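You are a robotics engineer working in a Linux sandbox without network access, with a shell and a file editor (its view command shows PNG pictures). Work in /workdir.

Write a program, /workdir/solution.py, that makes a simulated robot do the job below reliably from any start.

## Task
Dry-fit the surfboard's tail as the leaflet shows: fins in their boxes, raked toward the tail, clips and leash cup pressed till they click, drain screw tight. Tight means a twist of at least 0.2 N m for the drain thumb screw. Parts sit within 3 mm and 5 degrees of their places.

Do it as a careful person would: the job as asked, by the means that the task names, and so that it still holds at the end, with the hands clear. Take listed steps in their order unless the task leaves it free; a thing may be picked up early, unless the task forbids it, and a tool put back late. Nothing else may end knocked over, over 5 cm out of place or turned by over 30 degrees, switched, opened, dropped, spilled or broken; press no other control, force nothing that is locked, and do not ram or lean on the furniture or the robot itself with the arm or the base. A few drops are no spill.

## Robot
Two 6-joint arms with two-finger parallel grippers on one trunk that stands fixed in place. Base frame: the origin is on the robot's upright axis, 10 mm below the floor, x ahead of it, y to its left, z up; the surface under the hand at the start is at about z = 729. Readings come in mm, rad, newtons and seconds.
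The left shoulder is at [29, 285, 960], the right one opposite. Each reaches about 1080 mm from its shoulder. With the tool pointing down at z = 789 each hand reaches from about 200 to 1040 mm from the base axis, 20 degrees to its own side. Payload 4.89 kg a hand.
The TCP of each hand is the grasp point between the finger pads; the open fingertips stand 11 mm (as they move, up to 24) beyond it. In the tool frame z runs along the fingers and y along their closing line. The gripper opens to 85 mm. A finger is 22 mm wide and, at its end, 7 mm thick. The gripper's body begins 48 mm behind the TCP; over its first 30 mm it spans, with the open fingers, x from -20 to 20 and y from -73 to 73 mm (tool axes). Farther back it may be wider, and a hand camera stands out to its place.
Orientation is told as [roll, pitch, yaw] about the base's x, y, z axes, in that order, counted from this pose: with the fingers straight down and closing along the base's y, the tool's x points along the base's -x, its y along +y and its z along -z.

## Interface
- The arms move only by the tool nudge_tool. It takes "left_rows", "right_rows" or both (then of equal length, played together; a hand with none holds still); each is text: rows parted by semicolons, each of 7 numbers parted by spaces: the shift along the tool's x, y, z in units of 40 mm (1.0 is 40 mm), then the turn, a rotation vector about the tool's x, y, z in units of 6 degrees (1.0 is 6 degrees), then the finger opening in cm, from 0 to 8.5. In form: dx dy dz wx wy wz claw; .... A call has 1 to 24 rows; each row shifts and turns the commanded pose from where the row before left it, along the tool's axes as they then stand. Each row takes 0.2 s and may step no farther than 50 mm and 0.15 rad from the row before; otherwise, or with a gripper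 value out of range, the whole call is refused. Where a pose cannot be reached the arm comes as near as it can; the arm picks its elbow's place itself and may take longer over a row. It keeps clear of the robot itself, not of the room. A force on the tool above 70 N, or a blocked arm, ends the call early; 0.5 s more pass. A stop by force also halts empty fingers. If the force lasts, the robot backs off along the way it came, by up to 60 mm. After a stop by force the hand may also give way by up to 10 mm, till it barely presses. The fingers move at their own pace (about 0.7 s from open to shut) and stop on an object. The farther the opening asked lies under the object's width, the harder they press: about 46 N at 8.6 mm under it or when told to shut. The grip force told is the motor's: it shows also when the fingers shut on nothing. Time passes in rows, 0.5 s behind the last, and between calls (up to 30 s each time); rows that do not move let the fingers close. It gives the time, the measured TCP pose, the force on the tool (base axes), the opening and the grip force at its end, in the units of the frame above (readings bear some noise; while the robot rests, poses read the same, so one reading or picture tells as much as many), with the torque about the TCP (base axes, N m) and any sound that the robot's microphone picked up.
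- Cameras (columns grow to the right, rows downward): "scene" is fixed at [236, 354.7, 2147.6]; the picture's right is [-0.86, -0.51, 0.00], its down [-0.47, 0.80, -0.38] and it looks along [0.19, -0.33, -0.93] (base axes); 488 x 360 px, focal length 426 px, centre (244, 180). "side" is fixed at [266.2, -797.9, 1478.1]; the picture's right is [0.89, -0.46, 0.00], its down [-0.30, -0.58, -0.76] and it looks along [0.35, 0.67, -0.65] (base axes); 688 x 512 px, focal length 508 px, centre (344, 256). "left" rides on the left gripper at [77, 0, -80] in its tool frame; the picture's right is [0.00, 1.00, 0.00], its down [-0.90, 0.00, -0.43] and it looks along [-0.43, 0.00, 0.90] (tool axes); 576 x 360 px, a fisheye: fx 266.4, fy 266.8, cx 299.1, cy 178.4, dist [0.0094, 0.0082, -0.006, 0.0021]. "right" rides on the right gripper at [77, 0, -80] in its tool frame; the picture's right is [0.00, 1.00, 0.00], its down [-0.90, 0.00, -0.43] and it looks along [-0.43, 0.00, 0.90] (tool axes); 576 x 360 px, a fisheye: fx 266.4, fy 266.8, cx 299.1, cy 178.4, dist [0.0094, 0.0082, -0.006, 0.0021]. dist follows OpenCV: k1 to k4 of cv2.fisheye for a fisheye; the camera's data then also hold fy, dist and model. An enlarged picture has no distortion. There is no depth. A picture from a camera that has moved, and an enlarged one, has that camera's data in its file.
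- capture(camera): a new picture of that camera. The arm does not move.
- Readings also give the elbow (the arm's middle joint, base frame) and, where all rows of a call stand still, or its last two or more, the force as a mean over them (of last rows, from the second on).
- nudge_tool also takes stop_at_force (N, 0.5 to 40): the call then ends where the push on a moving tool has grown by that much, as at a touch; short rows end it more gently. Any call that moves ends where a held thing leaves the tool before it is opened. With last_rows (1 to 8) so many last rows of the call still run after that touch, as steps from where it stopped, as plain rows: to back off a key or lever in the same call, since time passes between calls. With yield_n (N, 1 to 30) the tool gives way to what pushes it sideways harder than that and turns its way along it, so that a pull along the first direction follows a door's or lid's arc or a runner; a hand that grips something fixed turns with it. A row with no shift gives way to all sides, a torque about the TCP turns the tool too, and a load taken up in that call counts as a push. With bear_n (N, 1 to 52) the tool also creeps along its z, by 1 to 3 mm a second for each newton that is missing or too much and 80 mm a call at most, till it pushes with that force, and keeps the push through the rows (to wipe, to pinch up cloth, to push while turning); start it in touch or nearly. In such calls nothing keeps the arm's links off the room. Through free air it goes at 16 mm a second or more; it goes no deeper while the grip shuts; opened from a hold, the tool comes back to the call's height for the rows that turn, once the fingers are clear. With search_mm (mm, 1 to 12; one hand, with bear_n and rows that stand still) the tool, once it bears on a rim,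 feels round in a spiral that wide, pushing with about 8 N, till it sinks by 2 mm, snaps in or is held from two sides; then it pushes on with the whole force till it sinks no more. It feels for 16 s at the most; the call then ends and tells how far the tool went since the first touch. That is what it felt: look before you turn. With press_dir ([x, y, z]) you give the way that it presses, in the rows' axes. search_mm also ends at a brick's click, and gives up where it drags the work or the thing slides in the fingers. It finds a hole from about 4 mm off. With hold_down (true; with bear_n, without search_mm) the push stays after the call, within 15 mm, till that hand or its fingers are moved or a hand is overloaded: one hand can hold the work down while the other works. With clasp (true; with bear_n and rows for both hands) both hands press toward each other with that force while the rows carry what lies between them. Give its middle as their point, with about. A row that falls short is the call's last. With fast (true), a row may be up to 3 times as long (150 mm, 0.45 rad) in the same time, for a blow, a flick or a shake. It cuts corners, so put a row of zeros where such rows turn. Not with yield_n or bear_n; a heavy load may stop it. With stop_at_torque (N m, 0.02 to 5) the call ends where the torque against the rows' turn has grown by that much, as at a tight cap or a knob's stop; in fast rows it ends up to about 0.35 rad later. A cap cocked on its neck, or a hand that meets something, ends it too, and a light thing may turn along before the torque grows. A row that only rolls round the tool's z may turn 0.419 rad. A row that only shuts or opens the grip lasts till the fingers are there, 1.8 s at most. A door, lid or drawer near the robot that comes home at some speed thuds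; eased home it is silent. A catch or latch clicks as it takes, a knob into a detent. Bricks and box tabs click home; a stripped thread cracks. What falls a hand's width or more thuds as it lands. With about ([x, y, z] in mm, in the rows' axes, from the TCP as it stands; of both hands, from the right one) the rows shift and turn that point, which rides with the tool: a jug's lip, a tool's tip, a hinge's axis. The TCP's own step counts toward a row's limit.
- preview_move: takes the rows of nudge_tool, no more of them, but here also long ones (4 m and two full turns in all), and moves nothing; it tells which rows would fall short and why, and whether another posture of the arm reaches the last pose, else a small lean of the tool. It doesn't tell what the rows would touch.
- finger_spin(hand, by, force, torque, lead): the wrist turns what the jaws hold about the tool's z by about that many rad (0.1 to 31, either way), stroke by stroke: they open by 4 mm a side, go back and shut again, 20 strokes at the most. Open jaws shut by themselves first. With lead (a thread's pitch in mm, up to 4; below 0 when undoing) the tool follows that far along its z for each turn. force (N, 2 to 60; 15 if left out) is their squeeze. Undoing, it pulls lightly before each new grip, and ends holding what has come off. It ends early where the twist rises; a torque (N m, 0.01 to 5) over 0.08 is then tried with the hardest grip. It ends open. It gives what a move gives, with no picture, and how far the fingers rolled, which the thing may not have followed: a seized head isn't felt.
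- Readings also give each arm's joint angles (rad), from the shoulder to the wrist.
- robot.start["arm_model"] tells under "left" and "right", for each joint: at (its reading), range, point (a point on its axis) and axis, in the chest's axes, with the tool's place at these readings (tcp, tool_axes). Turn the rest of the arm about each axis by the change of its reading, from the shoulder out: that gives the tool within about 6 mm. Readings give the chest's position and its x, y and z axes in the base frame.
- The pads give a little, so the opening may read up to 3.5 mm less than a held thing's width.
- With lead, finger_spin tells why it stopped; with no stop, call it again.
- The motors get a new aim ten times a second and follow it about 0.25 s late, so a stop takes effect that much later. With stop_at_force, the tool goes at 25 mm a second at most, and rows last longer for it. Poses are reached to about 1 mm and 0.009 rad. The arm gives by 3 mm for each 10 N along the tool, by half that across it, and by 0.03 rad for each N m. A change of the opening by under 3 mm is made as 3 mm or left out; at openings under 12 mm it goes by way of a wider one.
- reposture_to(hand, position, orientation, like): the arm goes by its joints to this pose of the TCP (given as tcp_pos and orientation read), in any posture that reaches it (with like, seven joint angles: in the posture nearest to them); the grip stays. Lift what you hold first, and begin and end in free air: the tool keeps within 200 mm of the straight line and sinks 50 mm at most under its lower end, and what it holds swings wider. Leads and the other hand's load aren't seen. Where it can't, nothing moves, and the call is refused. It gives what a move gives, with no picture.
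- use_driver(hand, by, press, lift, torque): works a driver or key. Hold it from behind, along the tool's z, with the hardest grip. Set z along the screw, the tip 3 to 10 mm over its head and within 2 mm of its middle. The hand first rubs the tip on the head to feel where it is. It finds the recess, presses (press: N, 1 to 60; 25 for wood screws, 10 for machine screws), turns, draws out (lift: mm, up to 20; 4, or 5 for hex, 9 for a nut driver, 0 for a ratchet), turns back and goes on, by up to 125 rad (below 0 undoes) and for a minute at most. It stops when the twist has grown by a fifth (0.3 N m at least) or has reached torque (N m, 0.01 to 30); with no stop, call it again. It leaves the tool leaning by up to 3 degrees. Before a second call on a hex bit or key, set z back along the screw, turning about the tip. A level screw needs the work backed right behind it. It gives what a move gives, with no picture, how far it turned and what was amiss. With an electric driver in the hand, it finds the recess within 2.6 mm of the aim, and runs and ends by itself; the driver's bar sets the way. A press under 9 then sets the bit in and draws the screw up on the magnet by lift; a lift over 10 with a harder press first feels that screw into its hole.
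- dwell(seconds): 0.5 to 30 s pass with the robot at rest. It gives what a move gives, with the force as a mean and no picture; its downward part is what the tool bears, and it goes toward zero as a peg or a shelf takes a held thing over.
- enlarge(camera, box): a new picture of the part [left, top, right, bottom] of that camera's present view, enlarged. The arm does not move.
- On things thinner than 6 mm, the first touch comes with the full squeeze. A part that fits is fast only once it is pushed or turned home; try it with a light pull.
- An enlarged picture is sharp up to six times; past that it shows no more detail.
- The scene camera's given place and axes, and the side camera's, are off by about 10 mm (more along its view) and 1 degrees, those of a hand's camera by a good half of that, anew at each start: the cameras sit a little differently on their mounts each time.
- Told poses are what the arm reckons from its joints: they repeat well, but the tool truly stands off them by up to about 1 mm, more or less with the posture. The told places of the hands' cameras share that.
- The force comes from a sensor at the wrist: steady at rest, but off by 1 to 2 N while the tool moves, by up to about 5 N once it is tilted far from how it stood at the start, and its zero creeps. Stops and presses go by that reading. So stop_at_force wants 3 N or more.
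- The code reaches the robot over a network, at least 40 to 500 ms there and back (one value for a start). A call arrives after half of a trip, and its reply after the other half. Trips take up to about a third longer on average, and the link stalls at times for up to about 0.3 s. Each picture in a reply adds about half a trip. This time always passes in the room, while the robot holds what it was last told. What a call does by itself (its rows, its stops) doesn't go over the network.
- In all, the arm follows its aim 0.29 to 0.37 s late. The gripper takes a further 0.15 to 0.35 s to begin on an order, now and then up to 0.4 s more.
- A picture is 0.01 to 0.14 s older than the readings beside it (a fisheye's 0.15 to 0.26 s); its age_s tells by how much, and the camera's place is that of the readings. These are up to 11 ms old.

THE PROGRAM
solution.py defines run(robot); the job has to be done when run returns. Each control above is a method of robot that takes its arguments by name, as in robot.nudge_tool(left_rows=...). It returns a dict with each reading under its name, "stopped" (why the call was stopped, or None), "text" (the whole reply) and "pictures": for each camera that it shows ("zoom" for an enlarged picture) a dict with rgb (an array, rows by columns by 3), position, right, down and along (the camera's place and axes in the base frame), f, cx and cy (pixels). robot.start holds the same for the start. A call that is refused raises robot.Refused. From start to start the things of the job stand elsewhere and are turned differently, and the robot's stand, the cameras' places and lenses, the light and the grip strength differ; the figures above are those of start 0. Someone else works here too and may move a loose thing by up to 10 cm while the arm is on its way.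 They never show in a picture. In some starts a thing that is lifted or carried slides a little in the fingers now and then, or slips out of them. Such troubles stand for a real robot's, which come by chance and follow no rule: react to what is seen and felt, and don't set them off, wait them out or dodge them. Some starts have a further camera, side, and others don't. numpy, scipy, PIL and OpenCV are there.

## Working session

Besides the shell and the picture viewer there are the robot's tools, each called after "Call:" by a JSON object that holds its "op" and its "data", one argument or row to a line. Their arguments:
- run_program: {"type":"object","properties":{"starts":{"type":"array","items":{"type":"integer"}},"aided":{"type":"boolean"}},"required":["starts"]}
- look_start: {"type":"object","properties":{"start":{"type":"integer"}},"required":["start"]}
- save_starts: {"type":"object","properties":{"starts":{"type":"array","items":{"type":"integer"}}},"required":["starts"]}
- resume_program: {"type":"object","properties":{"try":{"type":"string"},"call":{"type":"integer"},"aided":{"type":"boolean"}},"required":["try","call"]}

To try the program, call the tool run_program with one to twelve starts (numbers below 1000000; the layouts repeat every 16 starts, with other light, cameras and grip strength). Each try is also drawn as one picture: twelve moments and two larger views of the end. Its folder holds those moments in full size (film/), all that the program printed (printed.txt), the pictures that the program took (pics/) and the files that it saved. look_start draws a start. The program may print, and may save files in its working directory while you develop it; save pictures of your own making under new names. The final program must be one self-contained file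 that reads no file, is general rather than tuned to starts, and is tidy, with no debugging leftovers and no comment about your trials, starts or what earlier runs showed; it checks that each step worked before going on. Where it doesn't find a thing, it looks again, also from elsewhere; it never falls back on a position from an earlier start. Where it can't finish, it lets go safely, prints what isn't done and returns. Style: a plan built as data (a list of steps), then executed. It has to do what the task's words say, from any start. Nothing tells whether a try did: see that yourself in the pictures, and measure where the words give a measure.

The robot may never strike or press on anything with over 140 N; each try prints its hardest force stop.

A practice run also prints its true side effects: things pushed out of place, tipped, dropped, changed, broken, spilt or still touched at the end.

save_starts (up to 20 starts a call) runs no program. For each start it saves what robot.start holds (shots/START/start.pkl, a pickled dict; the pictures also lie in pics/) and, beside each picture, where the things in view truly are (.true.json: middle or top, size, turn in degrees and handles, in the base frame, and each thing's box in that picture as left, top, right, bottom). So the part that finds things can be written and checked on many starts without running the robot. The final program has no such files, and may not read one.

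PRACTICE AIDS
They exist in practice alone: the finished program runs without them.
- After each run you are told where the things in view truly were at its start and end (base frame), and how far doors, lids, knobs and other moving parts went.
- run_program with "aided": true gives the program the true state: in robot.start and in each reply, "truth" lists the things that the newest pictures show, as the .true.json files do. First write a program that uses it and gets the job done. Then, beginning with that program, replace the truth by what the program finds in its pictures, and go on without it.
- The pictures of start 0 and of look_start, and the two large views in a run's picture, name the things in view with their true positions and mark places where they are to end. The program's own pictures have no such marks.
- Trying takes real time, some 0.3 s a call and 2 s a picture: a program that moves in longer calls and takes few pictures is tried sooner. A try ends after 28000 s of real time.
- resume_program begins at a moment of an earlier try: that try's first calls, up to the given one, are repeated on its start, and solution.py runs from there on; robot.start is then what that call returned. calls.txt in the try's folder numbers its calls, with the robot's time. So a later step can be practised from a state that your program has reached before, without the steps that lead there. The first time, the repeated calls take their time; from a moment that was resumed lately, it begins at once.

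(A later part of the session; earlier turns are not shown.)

```bash
cd /workdir && cat src/d_*.py src/e_*.py
```

```text
# -------------------------------------------------------------------- arms

TIP = 24.0                      # how far the nearly shut fingertips stand beyond the TCP
HAND_MARGINS = np.array([0.7] * 4 + [2.0] * 6 + [5.0] * 2)      # room that each of the hand's blocks needs


def hand_blocks(opening):
    """The gripper as blocks (low corner, high corner) in the tool's frame; the two pads come first."""
    half = opening / 2
    tip = TIP - 56.9 + np.sqrt(57.15 ** 2 - (half - 5.5) ** 2)
    finger = [((-11, half, tip - 37), (11, half + 7, tip)),
              ((-8, half, tip - 39), (8, half + 13.5, tip - 6)),
              ((-19, half / 2, tip - 54), (19, half + 33, tip - 37)),
              ((-20, 6, tip - 69), (20, min(half + 44, 73), tip - 54))]
    other = [((a[0], -b[1], a[2]), (b[0], -a[1], b[2])) for a, b in finger]
    body = [((-20, -67, -78), (20, 67, -45)), ((-42, -42, -140), (42, 42, -72)),
            ((-60, -25, -135), (60, 25, -98)), ((52, -26, -120), (104, 26, -70))]
    return np.array([block for pair in zip(finger, other) for block in pair] + body, float)


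def fingers_at(T, opening):
    """The blocks of the gripper that stand in its own camera's view."""
    return [(T, low - 1.5, high + 1.5) for low, high in hand_blocks(opening)[:9]]


class Arm:
    """One arm: its reach, its readings and its moves."""

    def __init__(self, robot, hand):
        self.robot, self.hand = robot, hand
        self.reply = robot.start
        self.aim = self.pose
        self.opening = min(self.width, 85.0)
        self.part = self.grasp = None           # what it holds, and the tool's pose in that part's frame
        self.doubts = 0                         # setbacks since it took hold of that part
        self.clicked = False
        self.mount = np.eye(4)
        self.first_shot = self.develop(robot.start["pictures"][hand])
        self.camera = inv(self.pose) @ self.first_shot.told
        model = robot.start["arm_model"][hand]
        point, axis = np.array(model["point"]), np.array(model["axis"])
        self.base = point[0] + robot.start["chest position"]
        self.span = sum(np.linalg.norm(np.cross(point[j] - point[i], axis[1])) for i, j in ((1, 3), (3, 4)))
        self.offset = (point[5] - point[0]) @ axis[1]
        self.wrist = abs((point[6] - point[5]) @ axis[5])
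        self.length = abs((model["tcp"] - point[5]) @ axis[6])

    def read(self, name):
        return self.reply[f"{self.hand}_{name}"]

    @property
    def pose(self):
        turn = Rotation.from_euler("xyz", self.read("orientation")).as_rotvec()
        return pose(self.read("tcp_pos"), turn) @ DOWN

    @property
    def width(self):
        return self.read("width")

    @property
    def held(self):
        """The pose of the part in the hand."""
        return self.pose @ inv(self.grasp)

    def wrist_points(self, T):
        """The three wrist joints' places with the tool at T, from the hand inward."""
        outer = T[:3, 3] - self.length * T[:3, 2]
        x, y, _ = outer - self.base
        bearing = np.arctan2(y, x) - np.arcsin(np.clip(self.offset / np.hypot(x, y), -1, 1))
        across = np.array([-np.sin(bearing), np.cos(bearing), 0.0])
        middle = outer - self.wrist * unit(np.cross(T[:3, 2], across))
        return np.array([outer, middle, middle - self.offset * across])

    def slack(self, T):
        """How far the arm is from being fully stretched, folded or twisted with the tool at T."""
        way = self.wrist_points(T)[2] - self.base
        stretch, twist = np.linalg.norm(way), split(T)[5] - np.arctan2(way[1], way[0])
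        return min(self.span - stretch, stretch - 230.0, 300 * (2.85 - abs(twist)))

    def drawn_in(self, T):
        """The pose T, brought toward the arm's base, or away from it, as far as is needed to reach it."""
        for step in (2, -2):
            inward = shift(*unit((self.base - T[:3, 3]) * (1, 1, 0)) * step)
            while self.slack(T) < 3 and self.slack(inward @ T) > self.slack(T) + 0.5:
                T = inward @ T
        return T

    def leant(self, frame, grasp, most):
        """A part's frame, leant about its x axis by no more than is needed to reach the grasp in it."""
        for lean in sorted(np.arange(-most, most + 0.005, 0.01), key=abs):
            T = frame @ pose(turn=(lean, 0, 0))
            if self.slack(shift(z=15) @ T @ grasp) > 7:
                return T
        return frame

    def call(self, control, **arguments):
        self.reply = getattr(self.robot, control)(**arguments)
        self.clicked |= any(sound in str(self.reply.get("heard")) for sound in ("snap", "click"))
        return self.reply

    def play(self, poses, **options):
        """Run the tool through the poses.  Returns why it stopped early, or None."""
        for first in range(0, len(poses), 24):
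            rows, aim = [], self.aim
            for T in poses[first:first + 24]:
                step, aim = inv(aim) @ T, T
                numbers = np.r_[step[:3, 3] / 40, np.degrees(turn_of(step)) / 6, self.opening / 10]
                rows.append(" ".join(f"{v:.6f}" for v in numbers))
            reply = self.call("nudge_tool", **{f"{self.hand}_rows": "; ".join(rows)}, **options)
            trouble = reply["stopped"] or next((key for key in reply if "out of reach" in key), None)
            distance, angle = gap(self.pose, aim)
            self.aim = self.pose if trouble or distance > 1.5 or angle > 0.016 else aim
            if trouble:
                return trouble
        return None

    def move(self, *targets, step=40.0, rest=0):
        """Move through free air; anything that stops the arm is a setback."""
        poses = []
        for A, B in zip((self.aim,) + targets, targets):
            poses += between(A, B, step)
        if min(map(self.slack, poses)) < 0:
            raise Setback(f"the {self.hand} arm cannot reach that far")
        for _ in range(4):
            trouble = self.play(poses + poses[-1:] * rest)
            if trouble and (self.part or "left the tool" not in trouble):
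                raise Setback(f"the {self.hand} arm was held up: {trouble}")
            if gap(self.aim, poses[-1])[0] < 0.1:
                return
            if np.linalg.norm(self.read("contact_force")) > 9:
                raise Setback(f"the {self.hand} arm has met something")
            poses, rest = between(self.aim, poses[-1], 10), 1

    def rise(self, height, step=10.0):
        self.move(self.drawn_in(shift(z=height) @ self.aim), step=step)

    def feel(self, *targets, force=6.0):
        """Move slowly; returns whether something was touched on the way."""
        poses = [T for A, B in zip((self.aim,) + targets, targets) for T in between(A, B, 3.0, 0.02)]
        return bool(self.play(poses, stop_at_force=force))

    def bear(self, force):
        """Push straight down on what the tool touches; past the robot's own limit, by going a little deeper."""
        if force <= 52:
            self.play([self.aim] * 8, bear_n=force, press_dir=(-self.aim[2, :3]).tolist())
        else:
            deeper = shift(z=-0.35 * (force - self.read("contact_force")[2])) @ self.aim
            self.play(between(self.aim, deeper, 1) + [deeper] * 3)

    def settle(self, target, points, tolerance):
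        """Stand at target so that points on the tool are within tolerance of their places, seen from above.

        The joints ignore very small changes, so each new try starts with a step away.
        """
        self.move(target, step=20)
        aim = target
        for attempt in range(10):
            miss = (apply(self.pose, points) - apply(target, points)) * (1, 1, 0)
            if np.linalg.norm(miss, axis=1).max() < tolerance * (1 + attempt / 8):
                break
            aim = shift(*-miss.mean(0) / (attempt + 2)) @ aim
            self.move(shift(-2.5, 2.5, 3) @ aim @ pose(turn=(0.012, 0.012, 0.02)), aim)

    def grip(self, opening):
        self.opening = float(np.clip(opening, 0, 85))
        self.play([self.aim] * 2)

    def cloud(self, T, opening):
        """Points on the hand and the wrist with the tool at T."""
        hand = np.vstack([lattice(low, high, 12) for low, high in hand_blocks(opening)])
        ball = 70 * unit(lattice((-1, -1, -1), (1, 1, 1), 0.7))
        return np.vstack([apply(T, hand)] + [point + ball for point in self.wrist_points(T)])

    def develop(self, picture, screen=()):
        return Shot(picture, self.mount, fingers_at(self.pose, self.width), screen)

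    def would_show(self, T, points, screen):
        """The share of the points that the camera would see with the tool at T."""
        shot = copy.copy(self.first_shot)
        shot.eye, shot.blocks, shot.screen = T @ self.camera @ self.mount, fingers_at(T, self.width), screen
        return shot.shows(points).mean()

    def shoot(self, points=None, screen=()):
        """An enlarged picture of the points, or of all that lies clear of the fingers."""
        wide = self.first_shot
        low, high = np.array([wide.centre[0] - 145, 0]), np.array([wide.centre[0] + 145, 290])
        if points is not None:
            pixels = wide.lens(apply(inv(self.pose @ self.camera @ self.mount), points))
            low, high = np.clip([pixels.min(0) - 14, pixels.max(0) + 14], 0, wide.size)
        side = int(np.clip(max(high - low), 96, min(wide.size)))
        left, top = (int(v) for v in np.clip((low + high - side) / 2, 0, wide.size - side))
        reply = self.robot.enlarge(camera=self.hand, box=[left, top, left + side, top + side])
        return self.develop(reply["pictures"]["zoom"], screen)

    def viewpoint(self, point, distance, yaw=0.0, slant=(0.0, 0.0)):
        """A tool pose whose camera looks down at the point, more aslant where the arm is too short."""
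        away = unit((point - self.base) * (1, 1, 0))
        for lean in np.arange(0, 2.0, 0.05):
            ray = unit(np.r_[slant, -1.0] + lean * away)
            T = pose(turn=swing(-UP, ray)) @ tool((0, 0, 0), yaw, 0.3)
            T[:3, 3] = point - distance * max(1.0, lean) * ray - (T @ self.camera)[:3, 3]
            if self.slack(T) > 15:
                break
        return T


# --------------------------------------------------------------- the bench

WELL_SEEN = 0.7
LOOKOUTS = lattice((-760, -150, 0), (160, 210, 0), 230)     # in the board's frame


@dataclass(eq=False)
class Part:
    kind: Kind
    pose: np.ndarray                # where it was last seen or let go
    score: float = 1.0              # how well it was seen; 0 when it has gone missing
    place: str = None               # where on the board it has been fitted
    fallen: bool = False            # whether it may lie on any of its faces

    @property
    def middle(self):
        return apply(self.pose, self.kind.middle)

    @property
    def points(self):
        return apply(self.pose, self.kind.points)

    def distance(self, points):
        return distances(apply(inv(self.pose), points), np.array([(self.kind.low, self.kind.high)]))[0]

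    def write_off(self):
        self.score, self.place, self.fallen = 0, None, True


class Bench:
    """What is known of the things on the table."""

    def __init__(self, board, scale):
        self.board, self.scale = board, scale
        self.table = board[2, 3] - BOARD_HEIGHT * scale
        self.kit = make_kit(scale)
        self.parts = []
        self.racked = {y: Part(self.kit[name], None) for y, name in RACK_SLOTS.items()}
        x, y, z = lattice((-190, -250, -30), (400, 250, 0), 10).T
        hull = np.c_[x, y * np.interp(x, *BOARD_OUTLINE.T) / 250, z][(z == 0) | (abs(y) == 250) | (x == -190)]
        self.furniture = {"board": apply(board, hull * scale)}
        self.spots = np.zeros((0, 3))           # places on the table where something could be set down

    def cloud(self, without=None):
        """Points on everything that the arms have to keep clear of."""
        return np.vstack([*self.furniture.values(),
                          *(part.points for part in self.parts if part.score and part is not without)])

    def screen(self, without=None):
        """Points on the tall things, which may hide others."""
        fins = [part for part in self.parts if part.kind.blade is not None and part.score and part is not without]
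        return np.vstack([self.furniture["board"], *(fin.points[::2] for fin in fins)])

    def lookouts(self, focus):
        """Points on the table from which to look around, from focus outward."""
        points = [focus, *apply(self.board, LOOKOUTS * self.scale)]
        return [np.r_[point[:2], self.table] for point in sorted(points, key=lambda p: np.linalg.norm(p - focus))]

    def loose(self, name=None):
        return [part for part in self.parts if not part.place and name in (None, part.kind.name)]

    def missing(self):
        """The kinds of which some part has not been seen well."""
        return [name for name, count in STOCK.items()
                if sum(part.kind.name == name and part.score > WELL_SEEN for part in self.parts) < count]

    def take_stock(self, shot, centre):
        """Note the things around centre that stand as they came, on the table or in the rail."""
        sightings = [part for part in self.loose() if part.kind.blade is None]
        self.parts = [part for part in self.parts if part not in sightings]
        for part in sightings:
            in_view = part.kind.name in HOSTS and shot.shows(part.points[::7]).all()
            if in_view and part.kind.measure([shot], part.pose, shift(*part.middle), LEVEL)[1] < 0.3:
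                part.score = 0
        for kind in [self.kit[name] for name in self.missing() if name not in TABS]:
            foot = centre + RAIL_FEET.get(kind.name, 0) * self.scale * UP
            found = kind.spot(shot, foot, 230, STOCK[kind.name] + 2)
            sightings += [Part(kind, T, share) for T, share in found if share > 0.45]
        # The screw has nothing but its outline to go by, so the cup could pass for it.
        for part in sorted(sightings, key=lambda part: part.score * (-0.75 if part.kind.name == "screw" else -1)):
            rivals = [other for other in self.parts if other.kind.blade is None and other.score and part.score]
            if (sum(other.kind is part.kind for other in self.parts) < STOCK[part.kind.name]
                    and all(other.distance(np.vstack([part.points, part.middle])) > -2 for other in rivals)):
                self.parts.append(part)
        self.fill_rack()

    def guesses(self, shot, centre, kind):
        """Where around centre a part of that kind may lie on any face, on the table or the board; the best first."""
        found = [Part(kind, T, share) for level in (self.table, self.board[2, 3]) for face in kind.faces
                 if min(face) >= 0 or kind.blade is not None
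                 for T, share in kind.spot(shot, np.r_[centre[:2], level], 200, STOCK[kind.name] + 3, face)]
        found = [guess for guess in found if all(part.distance([guess.middle]) > 0 for part in self.parts if part.score)]
        return sorted(found, key=lambda guess: -guess.score)

    def note_rail(self):
        """The rail is where the screw and the clips stand."""
        tops = [apply(part.pose, lattice((-27, -27, 0), (27, 27, 0), 6) + part.kind.body.low[2] * UP)
                for part in self.loose() if part.kind.name in RAIL_FEET and part.score and not part.fallen]
        known = self.furniture.get("rail", np.zeros((1, 3)))
        if tops and max(np.linalg.norm(known - top.mean(0), axis=1).min() for top in tops) > 10:
            self.furniture["rail"] = np.vstack(tops)

    def note_table(self):
        """The table reaches at least as far as the things on it, and the leaflet is propped up behind the boxes."""
        boxes = np.vstack([part.points for part in self.parts if part.kind.name in HOSTS])
        back = apply(inv(self.board), boxes)[:, 1].min() - 25
        x, _, z = lattice((-430, 0, 0), (-150, 0, 280), 15).T
        hull = cv2.convexHull(self.cloud()[:, :2].astype(np.float32))
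        floor = shift(z=self.table - self.board[2, 3]) @ self.board
        self.furniture["leaflet"] = apply(floor, np.c_[x, back - 0.58 * z, z])
        self.spots = np.array([spot for spot in apply(floor, lattice((-560, back, 0), (-100, 260, 0), 16))
                               if cv2.pointPolygonTest(hull, spot[:2], True) > 35])

    def fitted(self, names, place):
        return next((part for part in self.parts if part.place == place and part.kind.name in names), None)

    def fill_rack(self):
        """Put the fins that have not been taken yet where the rack now stands."""
        for rack, (y, fin) in itertools.product(self.loose("rack"), self.racked.items()):
            fin.pose = rack.pose @ shift(0, y * self.scale, rack.kind.high[2] - fin.kind.depth)
            self.parts += [fin] * (fin not in self.parts)

    def room(self, arm, T, opening, cloud, load=None):
        """The room to spare around an arm with its tool at T, and around its load (kind, grasp)."""
        blocks = hand_blocks(opening)
        lowest = apply(T, corners(blocks))[:, 2].min()
        near = cloud[(cloud[:, 2] > lowest - 30) & (abs(cloud - T[:3, 3]).max(1) < 220)]
        wrist = arm.wrist_points(T)
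        links = np.vstack([wrist, np.linspace(wrist[2], arm.base, 12)[1:6]])
        high = cloud[cloud[:, 2] > links[:, 2].min() - 110]
        room = [*(distances(apply(inv(T), near), blocks) - HAND_MARGINS), lowest - self.table,
                np.linalg.norm(high[:, None] - links, axis=2).min(initial=1e3) - 80, links[:, 2].min() - self.table - 80]
        if load:
            kind, held = load[0], T @ inv(load[1])
            lowest = apply(held, kind.points)[:, 2].min()
            near = cloud[cloud[:, 2] > lowest - 30]
            room += [*distances(apply(inv(held), near), np.array([(kind.low, kind.high)])), lowest - self.table]
        return min(room)

    def seat(self, kind, place):
        """The pose of the opening that takes a part, and the edges by which it is seen."""
        x, y, size = np.multiply({**POCKETS, **HOLES}[place], self.scale)
        mouth = self.board @ shift(x, y)
        host = self.fitted(HOSTS, place)
        if kind.name in HOSTS:
            pocket = rectangle(size + 0.85, 30 * self.scale + 0.85, 1, corner=3.5)
            return mouth, pocket if place in POCKETS else circle(size + 0.55, 1)
        ahead = size / 2 - SOCKET * self.scale if kind.name == "clip" else 0.0
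        edges = moved(shift(-ahead, 0, -host.kind.high[2]), host.kind.marks)
        mouth = mouth @ shift(ahead, 0, host.kind.high[2] - host.kind.depth)
        return mouth, edges[abs(edges[:, 0]) < 9] if kind.name == "clip" else edges
```

```bash
cd /workdir && cat src/f_*.py
```

```text
# ------------------------------------------------------------------ grasps
# A grasp is the tool's pose in the frame of the part that it holds.

BITE = 10.0                     # how far the fingertips reach down a part's sides
PITCHES = (0, 0.17, -0.17, 0.35, -0.35, 0.52, -0.52)


def hold_at(x, z, pitch, turn=0.0):
    """A grasp with the fingertips at x, z; without turn the camera is on the part's +x side."""
    return pose(turn=turn * UP) @ tool((x, 0, z), np.pi, pitch) @ shift(z=-TIP)


def turns_of(kind):
    return np.arange(0, 2 * np.pi, np.pi / 4 if kind.name in UNKEYED else np.pi)


def fitting_holds(kind):
    """The grasps with which a part can be put into its seat, the best first."""
    if kind.blade is not None:
        x, z = 0.62 * kind.blade[0, 0] + 0.38 * kind.blade[-1, 0], 0.835 * kind.depth + 0.165 * kind.high[2]
        return [hold_at(x, z, pitch) for pitch in (-0.22, -0.35, -0.52)]
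    return [hold_at(0, kind.high[2] - BITE + 8 * abs(np.sin(pitch)), pitch, turn)
            for pitch in PITCHES for turn in turns_of(kind)]


def tip_holds(kind):
    """Grasps near a fin's tip, which leave its root free for the other hand."""
    x, _, z = kind.blade[kind.blade[:, 2].argmax()] + (34, 0, -38)
    return [hold_at(x, z + higher, pitch) for pitch in (1.05, 0.87, 0.7, 0.52) for higher in (0, 6, 12)]


def pressing_holds(kind):
    """Tool poses whose lowest edge of the fingertips lies on the middle of the part's top."""
    return [hold_at(0, kind.high[2], pitch, turn) @ shift(x=11 * np.sign(pitch))
            for pitch in PITCHES for turn in turns_of(kind)]


def between_pads(kind, grasp):
    """Where the part begins and ends along the closing line."""
    x, y, z = apply(inv(grasp), kind.points).T
    y = y[(abs(x) < 13) & (z < TIP + 1)]
    return (y.min(), y.max()) if len(y) else (0.0, 0.0)


def opening_for(kind, grasp):
    return np.ptp(between_pads(kind, grasp)) + (8 if kind.blade is None else 20)


def reach_in(kind, grasp):
    """How far a held part can go into its seat before the fingers would land."""
    pads = apply(grasp, corners(hand_blocks(opening_for(kind, grasp) - 8)[:2]))
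    return min(kind.depth, pads[:, 2].min() - 2)


# ----------------------------------------------------------------- the job

BOARD_VIEWS = (     # camera distance, yaw and slant for calibrating a hand's camera
    (330, 0.0, (0, 0)), (280, -1.57, (0, 0.4)), (260, 1.2, (0.2, 0.2)),
    (260, 0.0, (0.6, 0)), (220, -1.3, (0.5, 0)), (260, -1.57, (0, -0.5)),
)
LOOKOUTS = np.array(list(itertools.product((560, 800), (-600, -360, -100, 160, 420))), float)
SEAT_VIEWS = ((0, 0, 60), (0, 48, 24), (0, -48, 24), (0, 0, 80), (0, 30, 50), (0, -30, 50), (25, 0, 90))
SEAT_TRIES = ((0, 0), (0, 0), (0.5, 0.4), (-0.5, -0.4), (0.5, -0.4), (-0.5, 0.4), (1.2, 0), (-1.2, 0))


class Job:
    """The left arm fits every part; the right arm brings it those that lie out of its reach."""

    def __init__(self, robot):
        self.robot = robot
        self.arms = [Arm(robot, hand) for hand in HANDS]
        self.fitter, self.helper = self.arms
        self.bench = None

    def other(self, arm):
        return self.helper if arm is self.fitter else self.fitter

    # ---- getting about

    def free(self, arm, T, opening, cloud, load=None, room=0.0):
        """Whether the arm can stand at T, and rise from there, without touching the cloud."""
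        return (min(arm.slack(T), arm.slack(shift(z=15) @ T)) > 4
                and all(self.bench.room(arm, shift(z=z) @ T, opening, cloud, load) > room for z in (0, 25, 50, 80)))

    def park(self, arm):
        place = tool((400, 680 * SIDE[arm.hand], 1120))
        if gap(arm.aim, place)[0] > 50:
            self.travel(arm, place, alone=False)

    def travel(self, arm, target, alone=True):
        """Go to target over the lowest way that is free; alone, the other arm first gets out of the way."""
        other = self.other(arm)
        if alone:
            self.park(other)
        if self.bench is None:
            return arm.move(target, rest=1)
        cloud = np.vstack([self.bench.cloud(arm.part), other.cloud(other.pose, other.width)])
        load, opening = arm.part and (arm.part.kind, arm.grasp), max(arm.width, arm.opening)
        ends, best = (arm.aim, target), -np.inf
        for height in np.arange(min(T[2, 3] for T in ends), max(T[2, 3] for T in ends) + 260, 20):
            over = [arm.drawn_in(shift(z=max(0, height - T[2, 3])) @ T) for T in ends]
            poses = [arm.drawn_in(T) for T in over[:1] + between(*over, 38)]
            room = min(self.bench.room(arm, T, opening, cloud, load) for T in poses)
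            if room > best:
                best, way = room, poses
            if room > 15:
                break
        arm.move(way[0], *way, way[-1], target, rest=1)

    # ---- looking

    def calibrate(self):
        """Find the board, the kit's scale and where the hands' cameras truly sit."""
        board, _ = sight_board(self.fitter.first_shot, upright((700, 250, 800), 0), 1.0)
        first = board = upright(board[:3, 3], yaw_of(board))
        scale = start = 1.0
        for arm, views, spread in ((self.fitter, BOARD_VIEWS, (30, 30, 30, 0.003, 0.003, 0.05, 0.05)),
                                   (self.helper, BOARD_VIEWS[:3], (0.7, 0.7, 0.7, 0.002, 0.002, 0.002, 0.0005))):
            sights = []
            for view in views:
                self.travel(arm, arm.viewpoint(board[:3, 3], *view))
                shot = arm.shoot()
                seen, share = sight_board(shot, board, scale)
                if share > 0.7:
                    sights.append((shot, seen))
                    arm.mount, board, scale = solve_mount(sights, first, start, spread)
            if len(sights) < 2:
                raise Setback("the board was not found")
            self.bench = self.bench or Bench(board, scale)
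            first, start = board, scale

    def survey(self, focus):
        """Look over the table, from focus outward, till every part has been seen well."""
        bench, visited = self.bench, [np.full(2, np.inf)]
        lookouts = sorted([focus[:2], *LOOKOUTS], key=lambda point: np.linalg.norm(point - focus[:2]))
        while bench.missing():
            doubts = [part.pose[:2, 3] for part in bench.loose() if 0 < part.score <= 0.75]
            fresh = [point for point in doubts + lookouts if np.linalg.norm(visited - point, axis=1).min() > 40]
            if not fresh:
                return
            visited.append(fresh[0])
            point = np.r_[fresh[0], bench.table]
            arm = self.fitter if point[1] > 0 else self.helper
            arm.opening = 85
            self.travel(arm, arm.viewpoint(point, 370))
            bench.take_stock(arm.shoot(screen=bench.furniture["board"]), point)

    def look_at(self, arm, part):
        """Measure a resting part from where the arm is."""
        kind, points = part.kind, apply(part.pose, part.kind.points)
        shot = arm.shoot(corners([(points.min(0) - 10, points.max(0) + 10)]), self.bench.furniture["board"])
        T, share = kind.measure(shot, part.pose, upright(points.mean(0), 0), LEVEL, (6, 3, 1.5, 0.8))
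        if share < 0.6:
            part.score = 0
            raise Setback(f"the {kind.name} is not where it was")
        part.pose = T

    def look_in_hand(self, arm, sunk=-1.0):
        """Measure the held part with the hand's own camera; returns whether that worked."""
        kind, pads = arm.part.kind, arm.pose @ shift(z=TIP - 5)
        edges = kind.edges(apply(arm.grasp @ arm.camera, (0, 0, 0)))
        shot = arm.shoot(apply(arm.held, edges[:, :3] + 6 * edges[:, 6:9]))
        T, share = kind.gripped(shot, arm.held, pads, sunk)
        if share > 0.45:
            arm.grasp = inv(T) @ arm.pose
        return share > 0.45

    def look_from_side(self, arm, part, about, spread, alone=True):
        """Measure a fin from the side; returns its pose, or None."""
        kind, other = part.kind, self.other(arm)
        points = apply(part.pose, kind.points[::3])
        screen = np.vstack([self.bench.cloud(part), other.cloud(other.pose, other.width)])
        normal = part.pose[:2, 1] * np.sign(part.pose[:3, 1] @ (points[0] - arm.base))
        arm.opening = 85
        views = [arm.viewpoint(points.mean(0), distance, np.arctan2(way[1], way[0]), slant * way[:2])
                 for distance in (230, 280) for slant in (1.5, 1.0, 0.7) for turn in (0, 0.4, -0.4, 0.7)
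                 for way in [apply(pose(turn=-turn * SIDE[arm.hand] * UP), np.r_[normal, 0])]]
        views = [T for T in views if self.free(arm, T, 85, np.vstack([screen, points]), room=25)]
        if not views:
            return None
        self.travel(arm, max(views, key=lambda T: round(arm.would_show(T, points, screen), 1)), alone)
        shot = arm.shoot(corners([(points.min(0) - 5, points.max(0) + 5)]), screen)
        T, share = kind.measure(shot, part.pose, about, spread, (10, 5, 2.5, 1.2, 0.8), sunk=kind.depth if part.place else -1)
        return T if share > 0.5 else None

    # ---- taking and passing on

    def close_on(self, arm, part, target):
        """Bring the open fingers around a part and grip it."""
        start = arm.aim
        if arm.feel(target):
            arm.move(start, step=10)
            raise Setback(f"the fingers met something on their way to the {part.kind.name}")
        opening, grasp = arm.opening, inv(part.pose) @ target
        arm.grip(0)
        if arm.width < 1 or abs(arm.width - np.ptp(between_pads(part.kind, grasp))) > 8:
            arm.grip(opening)
            arm.move(start, step=10)
            raise Setback(f"the fingers did not close on the {part.kind.name}")
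        arm.part, arm.grasp = part, grasp

    def let_go(self, arm):
        part, part.pose = arm.part, arm.held
        arm.grip(arm.width + (8 if part.kind.blade is None else 16))
        arm.part = None

    def pick(self, arm, part, grasp):
        arm.opening = opening_for(part.kind, grasp)
        self.travel(arm, arm.drawn_in(shift(z=60) @ part.pose @ grasp))
        self.look_at(arm, part)
        arm.move(arm.drawn_in(shift(z=20) @ part.pose @ grasp), step=20)
        self.close_on(arm, part, part.pose @ grasp)
        arm.rise(15, 5)

    def draw_fin(self, fin):
        """The helper draws a fin from the rack."""
        arm, bench = self.helper, self.bench
        rack = self.find(bench.kit["rack"])
        arm.opening = 85
        self.travel(arm, arm.viewpoint(apply(rack.pose, (40, 0, 0)), 370, -1.0))
        self.look_at(arm, rack)
        bench.fill_rack()
        cloud = bench.cloud(fin)
        ways = ((opening, arm.leant(fin.pose, grasp, 0.16), grasp)
                for grasp in tip_holds(fin.kind) for opening in (50, 36, 28))
        way = next((way for way in ways if self.free(arm, way[1] @ way[2], way[0], cloud)), None)
        if way is None:
            raise Setback(f"the {fin.kind.name} cannot be reached")
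        arm.opening, leaning, grasp = way
        self.travel(arm, arm.drawn_in(leaning @ shift(z=70) @ grasp))
        fin.pose = leaning
        self.close_on(arm, fin, leaning @ grasp)
        bench.racked = {y: part for y, part in bench.racked.items() if part is not fin}
        arm.move(leaning @ shift(z=20) @ grasp, step=5)

    def hand_over(self, grasps):
        """The helper offers what it holds, and the fitter takes it with one of the grasps."""
        giver, taker, bench = self.helper, self.fitter, self.bench
        part, cloud = giver.part, bench.cloud(giver.part)

        def works(meeting, grasp):
            offer, take = meeting @ giver.grasp, meeting @ grasp
            return (min(giver.slack(offer), taker.slack(take)) > 60
                    and self.free(giver, offer, 30, cloud, (part.kind, giver.grasp), 20)
                    and self.free(taker, take, 30, np.vstack([cloud, giver.cloud(offer, 25)]), room=4))

        meetings = [upright((x, y, bench.table + height), yaw) for height in (50, 110, 170, 230)
                    for x, y in ((700, -150), (700, -50), (640, -150), (640, 0)) for yaw in (1.57, 1.3, 1.85)]
        way = next((way for way in itertools.product(meetings, grasps) if works(*way)), None)
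        if way is None:
            raise Setback(f"the {part.kind.name} cannot be handed over")
        meeting, grasp = way
        self.travel(giver, meeting @ giver.grasp)
        part.pose, taker.opening = giver.held, 30
        self.travel(taker, part.pose @ grasp @ shift(z=-75), alone=False)
        self.close_on(taker, part, part.pose @ grasp)
        self.let_go(giver)
        giver.move(giver.aim @ shift(z=-70), step=20)

    def set_down(self, arm):
        """Stand the held part on a free place that the fitter reaches well."""
        bench, part = self.bench, arm.part
        cloud, lift = bench.cloud(part), part.pose[2, 3] - arm.held[2, 3]
        points = apply(arm.held, part.kind.points)
        spots = lattice((560, -260, bench.table + 0.3), (760, 60, bench.table + 0.3), 20)
        for spot in sorted(spots, key=lambda spot: np.linalg.norm(spot[:2] - (640, -100))):
            target = shift(*spot - np.r_[points.mean(0)[:2], points[:, 2].min()]) @ arm.pose
            clear = distances(apply(arm.grasp @ inv(target), cloud), np.array([(part.kind.low, part.kind.high + 90 * UP)]))
            if clear[0] > 22 and self.free(arm, target, arm.width + 8, cloud) and self.fitter.slack(tool(spot)) > 30:
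                break
        else:
            raise Setback(f"there is no room to set the {part.kind.name} down")
        self.travel(arm, shift(z=20) @ target)
        arm.feel(shift(z=-3) @ target, force=4)
        self.let_go(arm)
        arm.rise(30)

    def find(self, kind):
        """The nearest loose part of that kind, after a new look where it has gone missing."""
        bench = self.bench
        for part in bench.loose(kind.name):
            if part.score == 0:
                self.survey(part.pose[:3, 3])
        parts = [part for part in bench.loose(kind.name) if part.score > 0]
        if not parts:
            raise Setback(f"no {kind.name} was found")
        return min(parts, key=lambda part: np.linalg.norm(part.pose[:3, 3] - self.fitter.base) * (1 if kind.blade is None else -1))

    def fetch(self, kind, place):
        """Get a part of that kind into the fitter's hand, held so that it can be fitted at place."""
        grasps = [grasp for grasp in fitting_holds(kind) if self.seating(kind, place, grasp) is not None]
        for _ in range(4):
            part = self.find(kind)
            if part in self.bench.racked.values():
                self.draw_fin(part)
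                return self.hand_over(grasps)
            cloud = self.bench.cloud(part)
            usable = [grasp for grasp in grasps if self.free(self.fitter, part.pose @ grasp, opening_for(kind, grasp), cloud)]
            if usable:
                return self.pick(self.fitter, part, min(usable, key=lambda grasp: awkwardness(part.pose @ grasp)))
            ways = [(arm, inv(part.pose) @ arm.leant(part.pose @ shift(z=kind.middle[2]), grasp, 0.6) @ shift(z=-kind.middle[2]) @ grasp)
                    for grasp in fitting_holds(kind) for arm in self.arms]
            ways = sorted(((arm, grasp @ shift(y=np.mean(between_pads(kind, grasp)))) for arm, grasp in ways),
                          key=lambda way: awkwardness(part.pose @ way[1]))
            way = next(((arm, grasp) for arm, grasp in ways
                        if self.free(arm, part.pose @ grasp, opening_for(kind, grasp), cloud)), None)
            if way is None:
                break
            self.pick(way[0], part, way[1])
            self.set_down(way[0])
        raise Setback(f"the {kind.name} cannot be taken where it lies")

    # ---- fitting

    def seating(self, kind, place, grasp):
        """How a part that is held so is best turned in its seat's frame to be fitted, or None."""
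        arm, mouth = self.fitter, self.bench.seat(kind, place)[0]
        cloud, down = self.bench.cloud(arm.part), shift(z=-reach_in(kind, grasp))
        turns = (0,) if kind.blade is not None else turns_of(kind)
        entries = [arm.leant(down @ mouth @ pose(turn=turn * UP), grasp, 0.14) for turn in turns]
        return next((inv(down @ mouth) @ T for T in sorted(entries, key=lambda T: awkwardness(T @ grasp))
                     if self.free(arm, T @ grasp, opening_for(kind, grasp), cloud)), None)

    def sight_seat(self, place):
        """Measure the held part and its seat with the same camera from the same pose; returns the seat's mouth."""
        arm, bench, part = self.fitter, self.bench, self.fitter.part
        kind, cloud = part.kind, bench.cloud(part)
        turn = self.seating(kind, place, arm.grasp)
        if turn is None:
            raise Setback(f"the {kind.name} cannot be fitted as it is held")
        mouth, edges = bench.seat(kind, place)
        points = apply(mouth, edges[:, :3])
        views = [arm.drawn_in(mouth @ shift(*aside) @ turn @ arm.grasp) for aside in SEAT_VIEWS]
        views = [T for T in views if self.free(arm, T, arm.width, cloud, (kind, arm.grasp), 3)] or views[:1]
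        self.travel(arm, max(views, key=lambda T: min(0.8, arm.would_show(
            T, points, np.vstack([cloud, apply(T @ inv(arm.grasp), kind.points)])))))
        if not self.look_in_hand(arm):
            raise Setback(f"the {kind.name} has shifted in the fingers")
        shot = arm.shoot(apply(mouth, edges[:, :3] + 4 * edges[:, 6:9]), np.vstack([cloud, apply(arm.held, kind.points)]))
        mouth, share = refine(shot, edges, mouth, (2, 2, 0.4, 0.002, 0.002, 0.005), (3, 1.2, 0.6))
        if share < 0.6:
            raise Setback(f"the seat for the {kind.name} is not clear")
        return mouth, turn

    def insert(self, place):
        """Put the held part into its seat as far as the fingers allow, and let go."""
        arm, part = self.fitter, self.fitter.part
        kind = part.kind
        foot = corners([(kind.solids[0].low, kind.solids[0].high * (1, 1, 0))])
        arm.clicked = False
        for offset in SEAT_TRIES:
            mouth, turn = self.sight_seat(place)
            above, depth = mouth @ shift(*offset, 3) @ turn @ arm.grasp, reach_in(kind, arm.grasp)
            arm.move(arm.drawn_in(shift(z=15) @ above), step=20)
            arm.settle(above, apply(inv(arm.grasp), foot), 0.3)
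            arm.feel(shift(z=-3 - depth - 3 * (depth == kind.depth)) @ arm.aim, force=10)
            if kind.blade is None:
                self.look_in_hand(arm, depth)
            sunk = -apply(inv(mouth) @ arm.held, foot)[:, 2].max()
            if abs(sunk - depth) < 2 or kind.blade is None and sunk > 3:
                break
            arm.move(above, step=4)
        else:
            raise Setback(f"the {kind.name} does not go into its seat")
        self.let_go(arm)
        part.pose, part.place = mouth @ shift(z=-kind.depth), place
        arm.rise(25)
        return part

    def hold_on(self, part, grasps, opening):
        """The handiest of the tool poses on a fitted part at which the fitter has room."""
        cloud = self.bench.cloud(part)
        top = shift(z=part.kind.high[2])
        poses = sorted((self.fitter.leant(part.pose @ top, inv(top) @ grasp, 0.2) @ inv(top) @ grasp for grasp in grasps),
                       key=awkwardness)
        target = next((T for T in poses if self.free(self.fitter, T, opening, cloud)), None)
        if target is None:
            raise Setback(f"there is no room to work on the {part.kind.name}")
        self.fitter.opening = opening
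        self.travel(self.fitter, self.fitter.drawn_in(shift(z=25) @ target))
        self.fitter.grip(opening)
        return target

    def press(self, part, forces=(15,)):
        """Press a part home with the fingertips and check its height."""
        arm, kind = self.fitter, part.kind
        top = self.hold_on(part, pressing_holds(kind), 2 * kind.high[1] - 10 if kind.name in HOSTS else 0)
        arm.feel(shift(z=-4) @ top, force=4)
        for force in forces:
            arm.bear(force)
            if arm.clicked:
                break
        tips = apply(inv(part.pose) @ arm.pose, corners(hand_blocks(arm.width)[:2]))
        proud = tips[:, 2].min() - kind.high[2]
        note('PROUD %.1f' % proud)  #DBG
        arm.rise(30)
        if not -3 < proud < 1.5:
            raise Setback(f"the top of the {kind.name} is {proud:.1f} mm off its height")

    def click(self, part):
        self.press(part, (20, 36, 52, 62))
        if not self.fitter.clicked:
            raise Setback(f"the {part.kind.name} did not click")

    def tighten(self, part):
        arm, kind = self.fitter, part.kind
        target = self.hold_on(part, [hold_at(0, kind.high[2] - 6, 0, turn) for turn in turns_of(kind)], 40)
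        arm.feel(target)
        for _ in range(4):
            stopped = arm.call("finger_spin", hand=arm.hand, by=20, force=25, torque=0.3, lead=1.5)["stopped"]
            if stopped:
                break
        arm.aim, arm.opening = arm.pose, 40
        arm.rise(30)
        if "torque" not in str(stopped):
            raise Setback(f"the screw did not get tight: {stopped}")

    def inspect(self, part):
        self.fitter.rise(50)
        seen = self.look_from_side(self.fitter, part, part.pose, (2, 0.3, 3, 0.01, 0.05, 0.003))
        if seen is None or gap(seen, part.pose)[0] > 2.5 or gap(seen, part.pose)[1] > 0.06:
            raise Setback(f"the {part.kind.name} does not stand right")

    def fit(self, name, place, finish):
        kind = self.bench.kit[name]
        part = self.bench.fitted([name], place)
        if part is None:
            if not self.fitter.part:
                self.fetch(kind, place)
            if kind.blade is not None:
                arm = self.fitter
                arm.part.pose = arm.held
                seen = self.look_from_side(self.helper, arm.part, arm.pose, (3, 0.5, 3, 0.005, 0.05, 0.005), alone=False)
                if seen is not None:
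                    slide = inv(arm.pose) @ seen @ arm.grasp
                    arm.grasp = arm.grasp @ inv(pose(slide[:3, 3] * (1, 0, 1), turn_of(slide) * (0, 1, 0)))
            part = self.insert(place)
        getattr(self, finish)(part)

    def recover(self):
        """After a setback: write off what has left the fingers, and get clear."""
        for arm in self.arms:
            if arm.part:
                arm.grip(0)
                if arm.width < 1:
                    arm.part.score = 0
                    self.let_go(arm)


def awkwardness(T):
    """How far a tool pose is from hanging straight down with the camera toward the robot."""
    _, _, _, *lean, yaw = split(T)
    return 8 * np.hypot(*lean) + 30 * abs(T[2, 1]) + 2 * max(0, -T[2, 0]) + (yaw + 0.6) ** 2 / 5


PLAN = [
    ("short box", "rear left", "press"),
    ("medium box", "front left", "press"),
    ("long box", "middle", "press"),
    ("medium box", "front right", "press"),
    ("short box", "rear right", "press"),
    ("collar", "drain", "press"),
    ("cup", "leash", "click"),
    ("screw", "drain", "tighten"),
    ("keel", "middle", "inspect"),
    ("large fin", "front right", "inspect"),
    ("large fin", "front left", "inspect"),
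    ("small fin", "rear right", "inspect"),
    ("small fin", "rear left", "inspect"),
    *[("clip", place, "click") for place in POCKETS],
]
```

```bash
cd /workdir && cat harness.py exp.py mk.sh lg.sh show.py ed.py dev.py common.py; ls runs | tail -30
```

```text
# ======== development harness (not part of the final program)
import pickle, time, traceback, base64, zlib
np.set_printoptions(precision=2, suppress=True, linewidth=200)
LOG = open('log.txt', 'w'); REC = []; CALL = [0]
def note(*a):
    print(CALL[0], *a, file=LOG, flush=True)
def six(T): return '[%s | %s]' % (' '.join('%.2f' % v for v in T[:3, 3]), ' '.join('%.0f' % v for v in 1000 * turn_of(T)))
KNOWN = ('t', 'stopped', 'text', 'pictures', 'chest position', 'chest axes', 'truth')
class Spy:
    def __init__(self, robot): self._r = robot; self.start = robot.start; self.Refused = robot.Refused
    def __getattr__(self, name):
        def call(**k):
            r = getattr(self._r, name)(**k); CALL[0] += 1
            if name in ('enlarge', 'capture'):
                for p in r['pictures'].values(): p['call'] = CALL[0]
                return r
            h = k.get('hand') or ('left' if 'left_rows' in k or name == 'dwell' else 'right')
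            extra = {a: b for a, b in r.items() if a not in KNOWN and not a.startswith(('left_', 'right_', 'stopped')) and 'joints allow' not in a}
            opts = ' '.join('%s=%s' % (a[:4], b) for a, b in k.items() if not a.endswith(('rows', 'dir', 'hand')))
            if h + '_tcp_pos' in r:
                note('   .', name[:5], h[0], 't=%.0f' % r['t'], opts or '', np.array(r[h + '_tcp_pos']), 'F', np.array(r[h + '_contact_force']), 'w', r[h + '_width'], (r['stopped'] or '').split('): ')[-1].split(';')[0].replace('the force on the tool changed by as much as was asked', 'TOUCH'), extra or '')
            else: note('   .', name, r['text'][:300])
            return r
        return call
_init = Shot.__init__
def _shot(self, picture, *a, **k):
    _init(self, picture, *a, **k); self.call = picture.get('call', 0)
Shot.__init__ = _shot
_refine = refine
def refine(shot, edges, guess, spread, reaches=(3.0, 1.5, 0.8)):
    T, q = _refine(shot, edges, guess, spread, reaches)
    who = [f.name for f in traceback.extract_stack()[-7:-1] if f.name != 'measure']
    REC.append(dict(call=shot.call, eye=shot.eye, vis=shot.shows(apply(guess, edges[:, :3])), edges=edges.astype(np.float32), guess=guess, spread=spread, reaches=reaches, T=T, q=q, who=who))
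    if 'spot' not in who and 'sight_board' not in who and (len(REC) < 2 or q > max([r['q'] for r in REC[:-1] if r['call'] == shot.call], default=-1)): note('  fit', who[-2] if who[-1] == 'measure' else who[-1], '%.2f' % q, six(inv(guess) @ T))
    return T, q
_measure = Kind.measure
def measure(self, shot, T, *a, **k):
    n = len(REC); out = _measure(self, shot, T, *a, **k)
    REC[n].update(kind=self.name, part0=T, part=out[0], blocks=shot.blocks)
    return out
Kind.measure = measure
def dump():
    pickle.dump(REC, open('rec.pkl', 'wb'))

import sys, types, copy
def _module(): sys.modules[Shot.__module__] = types.SimpleNamespace(**globals())
Shot.__getstate__ = lambda self: {k: v for k, v in self.__dict__.items() if k != 'image'}
Spy.__reduce__ = lambda self: (list, ())
CK = {}
def checkpoint(J, label=''):
    _module(); CK[CALL[0]] = zlib.compress(pickle.dumps((J, label))); note('CHECKPOINT', label)
    pickle.dump(CK, open('ck.pkl', 'wb'))
def restore(robot):
    _module(); J, label = pickle.loads(zlib.decompress(base64.b85decode(RESUME)))
    J.robot = robot
    for a in J.arms: a.robot = robot
    return J, label
RESUME = None

STOP = 99
def run(robot):
    try:
        if RESUME: J, first = restore(Spy(robot))
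        else:
            J = Job(Spy(robot)); first = 0
            J.calibrate(); J.survey(apply(J.bench.board, (-350, 100, 0))); J.bench.note_rail()
            note('STOCK', J.bench.scale, J.bench.missing(), ['%s %.2f %.0f %.0f' % (p.kind.name, p.score, *p.pose[:2, 3]) for p in J.bench.parts])
        for i, step in list(enumerate(PLAN))[first:STOP]:
            if step[0] not in HOSTS and not J.bench.fitted(HOSTS, step[1]): continue
            for k in range(3):
                checkpoint(J, i); note('STEP', i, step)
                try: J.fit(*step); break
                except Setback as e:
                    print(CALL[0], i, str(e)[:110]); note('SETBACK', e)
                    if 'stand right' in str(e) or 'was found' in str(e): break
                    J.recover()
            if any(a.part for a in J.arms): return dump()
        for a in J.arms: J.park(a)
    except Exception: traceback.print_exc(-3)
    dump()
cd /workdir; cat src/*.py harness.py ${1:-exp.py} > solution.py
if [ -n "$2" ]; then python3 -c "
import pickle,base64
print('RESUME =',repr(base64.b85encode(pickle.load(open('runs/$2/ck.pkl','rb'))[$3])));print('CALL[0] = $3')" >> solution.py; fi
python3 -m py_compile solution.py
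#!/bin/sh
# lg.sh run from to
awk -v a=$2 -v b=$3 '$1+0>=a && $1+0<=b' /workdir/runs/$1/log.txt | grep -v CHECKPOINT | sed 's/  */ /g; s/ \. nudge//; s/t=[0-9]* //' | cut -c1-${4:-130}
exec(open('/workdir/dev.py').read())
import sys,re,os
def scale_of(run): return float([l for l in open(f'/workdir/runs/{run}/log.txt') if 'STOCK' in l][0].split()[2])
def zooms(run):
    fs=sorted(glob.glob(f'/workdir/runs/{run}/pics/*_zoom.png'),key=lambda f:int(f.split('/')[-1].split('_')[0]))
    calls=[int(re.match(r'\s*(\d+)',l).group(1)) for l in open(f'/workdir/runs/{run}/calls.txt') if 'enlarge' in l]
    calls=calls[len(calls)-len(fs):] if len(fs)<len(calls) else calls
    last=max(int(l.split()[0]) for l in open(f'/workdir/runs/{run}/log.txt') if l[:1].isdigit())
    off=int(open(f'/workdir/runs/{run}/calls.txt').read().split('\n')[-2].split()[0])-last
    return dict(zip([c-off for c in calls],fs))
def shot_of(run,r,Z=None):
    sh=Shot(loadpic((Z or zooms(run))[r['call']]),np.eye(4)); sh.eye=r['eye']; return sh
def picture(run,c,size=400,last=1):
    R=pickle.load(open(f'/workdir/runs/{run}/rec.pkl','rb')); Z=zooms(run)
    im=loadpic(Z[c])['rgb'].copy(); txt=f'{run} {c}'
    rs=[r for r in R if r['call']==c]
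    for r in sorted(rs,key=lambda r:r['q'])[-last:]:
        sh=shot_of(run,r,Z); e=r['edges'][r['vis'],:3]
        if len(e):
            draw(im,sh,apply(rs[0]['guess'],rs[0]['edges'][rs[0]['vis'],:3]),(0,255,255)); draw(im,sh,apply(r['T'],e),(255,0,255))
        txt+=' q%.2f'%r['q']
    im=cv2.resize(im,(size,size),interpolation=cv2.INTER_AREA); cv2.putText(im,txt[:40],(3,14),0,.5,(255,0,255)); return im
if __name__=='__main__':
    ims=[]
    for a in sys.argv[1:]:
        if '_' in a: run=a
        else: ims.append(picture(run,int(a)))
    grid(ims,4,'/workdir/v/m.png')
import glob
def sub(old,new,count=1):
    hits=[f for f in sorted(glob.glob('/workdir/src/*.py')) if old in open(f).read()]
    assert len(hits)==1,(len(hits),old)
    s=open(hits[0]).read(); assert count==0 or s.count(old)==count,(s.count(old),old)
    open(hits[0],'w').write(s.replace(old,new))
def span(a,b,new):
    hits=[f for f in sorted(glob.glob('/workdir/src/*.py')) if a in open(f).read()]
    assert len(hits)==1,(len(hits),a)
    s=open(hits[0]).read(); assert s.count(a)==1,a
    i=s.index(a); j=s.index(b,i+1) if b else len(s)
    open(hits[0],'w').write(s[:i]+new+s[j:])
import glob
exec(''.join(open(f).read() for f in sorted(glob.glob('/workdir/src/*.py'))))
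from common import *
np.set_printoptions(precision=2,suppress=True,linewidth=200)
def mkshot(f,mount,camera,w=85):
    p=loadpic(f); sh=Shot(p,mount); H=sh.told@inv(camera)
    return Shot(p,mount,[(H,lo-1.5,hi+1.5) for lo,hi in hand_blocks(w)[:9]])
def grid(ims,cols,out):
    h=max(i.shape[0] for i in ims);w=max(i.shape[1] for i in ims);cols=min(cols,len(ims))
    M=np.zeros((h*-(-len(ims)//cols),w*cols,3),np.uint8)
    for k,i in enumerate(ims): M[k//cols*h:k//cols*h+i.shape[0],k%cols*w:k%cols*w+i.shape[1]]=np.clip(i,0,255)
    Image.fromarray(M).save(out)
def plane(sh,T,xs,ys,step,tick=20):
    x,y=np.meshgrid(np.arange(*xs,step),np.arange(*ys,step)); px=sh.pixels(apply(T,np.stack([x,y,0*x],-1)))
    im=(sh.sample(px)*sh.within(px)[...,None]).astype(np.uint8).copy()
    for a in range(-1000,1000,tick):
        for b in range(-1000,1000,tick):
            if xs[0]<=a<xs[1] and ys[0]<=b<ys[1]: cv2.circle(im,(int((a-xs[0])/step),int((b-ys[0])/step)),3 if a%100==0 and b%100==0 else 1,(255,0,255),-1)
    return im
def draw(im,sh,pts,col=(255,0,255),r=1):
    for p in sh.pixels(pts):
        if abs(p).max()<5000: cv2.circle(im,tuple(int(v) for v in np.round(p*16)),16*r,col,-1,cv2.LINE_AA,4)
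NAME={'short box':'short fin box','medium box':'medium fin box','long box':'long fin box','collar':'drain collar','clip':'lock clip','small fin':'small side fin','large fin':'large side fin','keel':'keel fin'}
def true_bench(st):
    d=start(st); sh=Shot(d['pictures']['left'],np.eye(4)); B=find_board(sh,np.array([700,250,800.]))
    B,q=refine(sh,board_edges(1),B,[10,10,10,.03,.03,.03],(8,4,2,1)); tr=truth(st)
    t=[t for t in tr if t['name']=='long fin box'][0]; sc=t['size'][0]/166
    p=sh.eye[:3,3]+(B[:3,3]-sh.eye[:3,3])*sc; p[2]=t['foot_top_z'][0]+80*sc
    b=Bench(upright(p,yaw_of(B)),sc)
    for n,tn in NAME.items():
        for t in tr:
            if t['name']==tn: k=b.kit[n]; b.parts.append(Part(k,upright(t['centre'],np.radians(t['yaw']))@shift(*-k.middle)))
    class Rb: start=d
    return b,{h:Arm(Rb,h) for h in HANDS}
import json,pickle,glob,numpy as np
from PIL import Image
def truth(s):
    T={}
    for f in glob.glob(f'/workdir/shots/{s}/pics/*.true.json'):
        for t in json.load(open(f))['things']:
            T[(t['name'],tuple(t['centre']))]=t
    return [T[k] for k in sorted(T)]
def start(s): return pickle.load(open(f'/workdir/shots/{s}/start.pkl','rb'))
def loadpic(f):
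    f=f.rsplit('.',1)[0]
    d=json.load(open(f+'.json'))
    for k in ('position','right','down','along','dist'):
        if k in d: d[k]=np.array(d[k])
    d['rgb']=np.array(Image.open(f+'.png').convert('RGB')); return d
011_start13
011_start15
011_start2
011_start3
011_start6
012_start0
013_start0
014_start0
015_start0
016_start0
017_start0
018_start0
019_start0
020_start0
021_start0
022_start0
023_start0
024_start0
025_start1
025_start3
025_start4
025_start5
026_start10
026_start15
026_start2
026_start5
026_start6
026_start7
026_start8
026_start9
```

```bash
cd /workdir && ls runs/026_start8 && ls start0/pics && cat t_plan.py t_stock.py | head -80
```

```text
calls.txt
ck.pkl
film
film.png
log.txt
pics
printed.txt
rec.pkl
solution.py
000_left.json
000_left.png
000_right.json
000_right.png
000_scene.json
000_scene.png
000_side.json
000_side.png
exec(open('/workdir/dev.py').read())
import time,sys
for st in range(16):
    b,arms=true_bench(st)
    class Rb: start=start(st)
    J=Job(Rb); J.bench=b; o=[]; t0=time.time()
    for name,place,fin in PLAN:
        k=b.kit[name]
        gs=[(i,J.seating(k,place,g)) for i,g in enumerate(fitting_holds(k))]
        ok=[i for i,t in gs if t is not None]
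        p=b.loose(name); p=p[0] if p else Part(k,None)
        if p not in b.parts: b.parts.append(p)
        m=b.seat(k,place)[0] if p.pose is not None or True else None
        p.pose=m@shift(z=-k.depth); p.place=place
        pr=''
        if fin!='inspect':
            cl=b.cloud(p); ps=sorted((p.pose@g for g in pressing_holds(k)),key=awkwardness)
            T=next((T for T in ps if J.free(J.fitter,T,0 if name=='clip' else 12,cl)),None)
            pr='X' if T is None else '%d'%round(np.degrees(np.arcsin(T[2,0])))
        if ok[:1]!=[0] or pr not in('','0'): o.append(f'{name}@{place}:{ok[:4]}/{pr}')
    print(st,round(time.time()-t0),o)
exec(open('/workdir/dev.py').read())
import time
A=pickle.load(open('sv.pkl','rb'))
for st,D in A.items():
    b=Bench(D['board'],D['scale']); t0=time.time()
    for a in D['sv']:
        sh=mkshot(*a); sh.screen=b.furniture['board']; ray=(sh.told@inv(a[2]))[:3,:3]@[-.3,0,.954]; c=sh.eye[:3,3]+ray*(b.table-sh.eye[2,3])/ray[2]
        b.take_stock(sh,c)
    o=[]
    for p in sorted(b.parts,key=lambda p:p.kind.name):
        n=p.kind.name
        e=min(np.linalg.norm(apply(p.pose,p.kind.middle)-t['centre']) for t in truth(st) if t['name']==NAME[n]) if n in NAME else 0
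        o.append(f'{n[:7]} {p.score:.2f}/{e:.0f}')
    print(st,round(time.time()-t0),b.missing(),', '.join(o))
```

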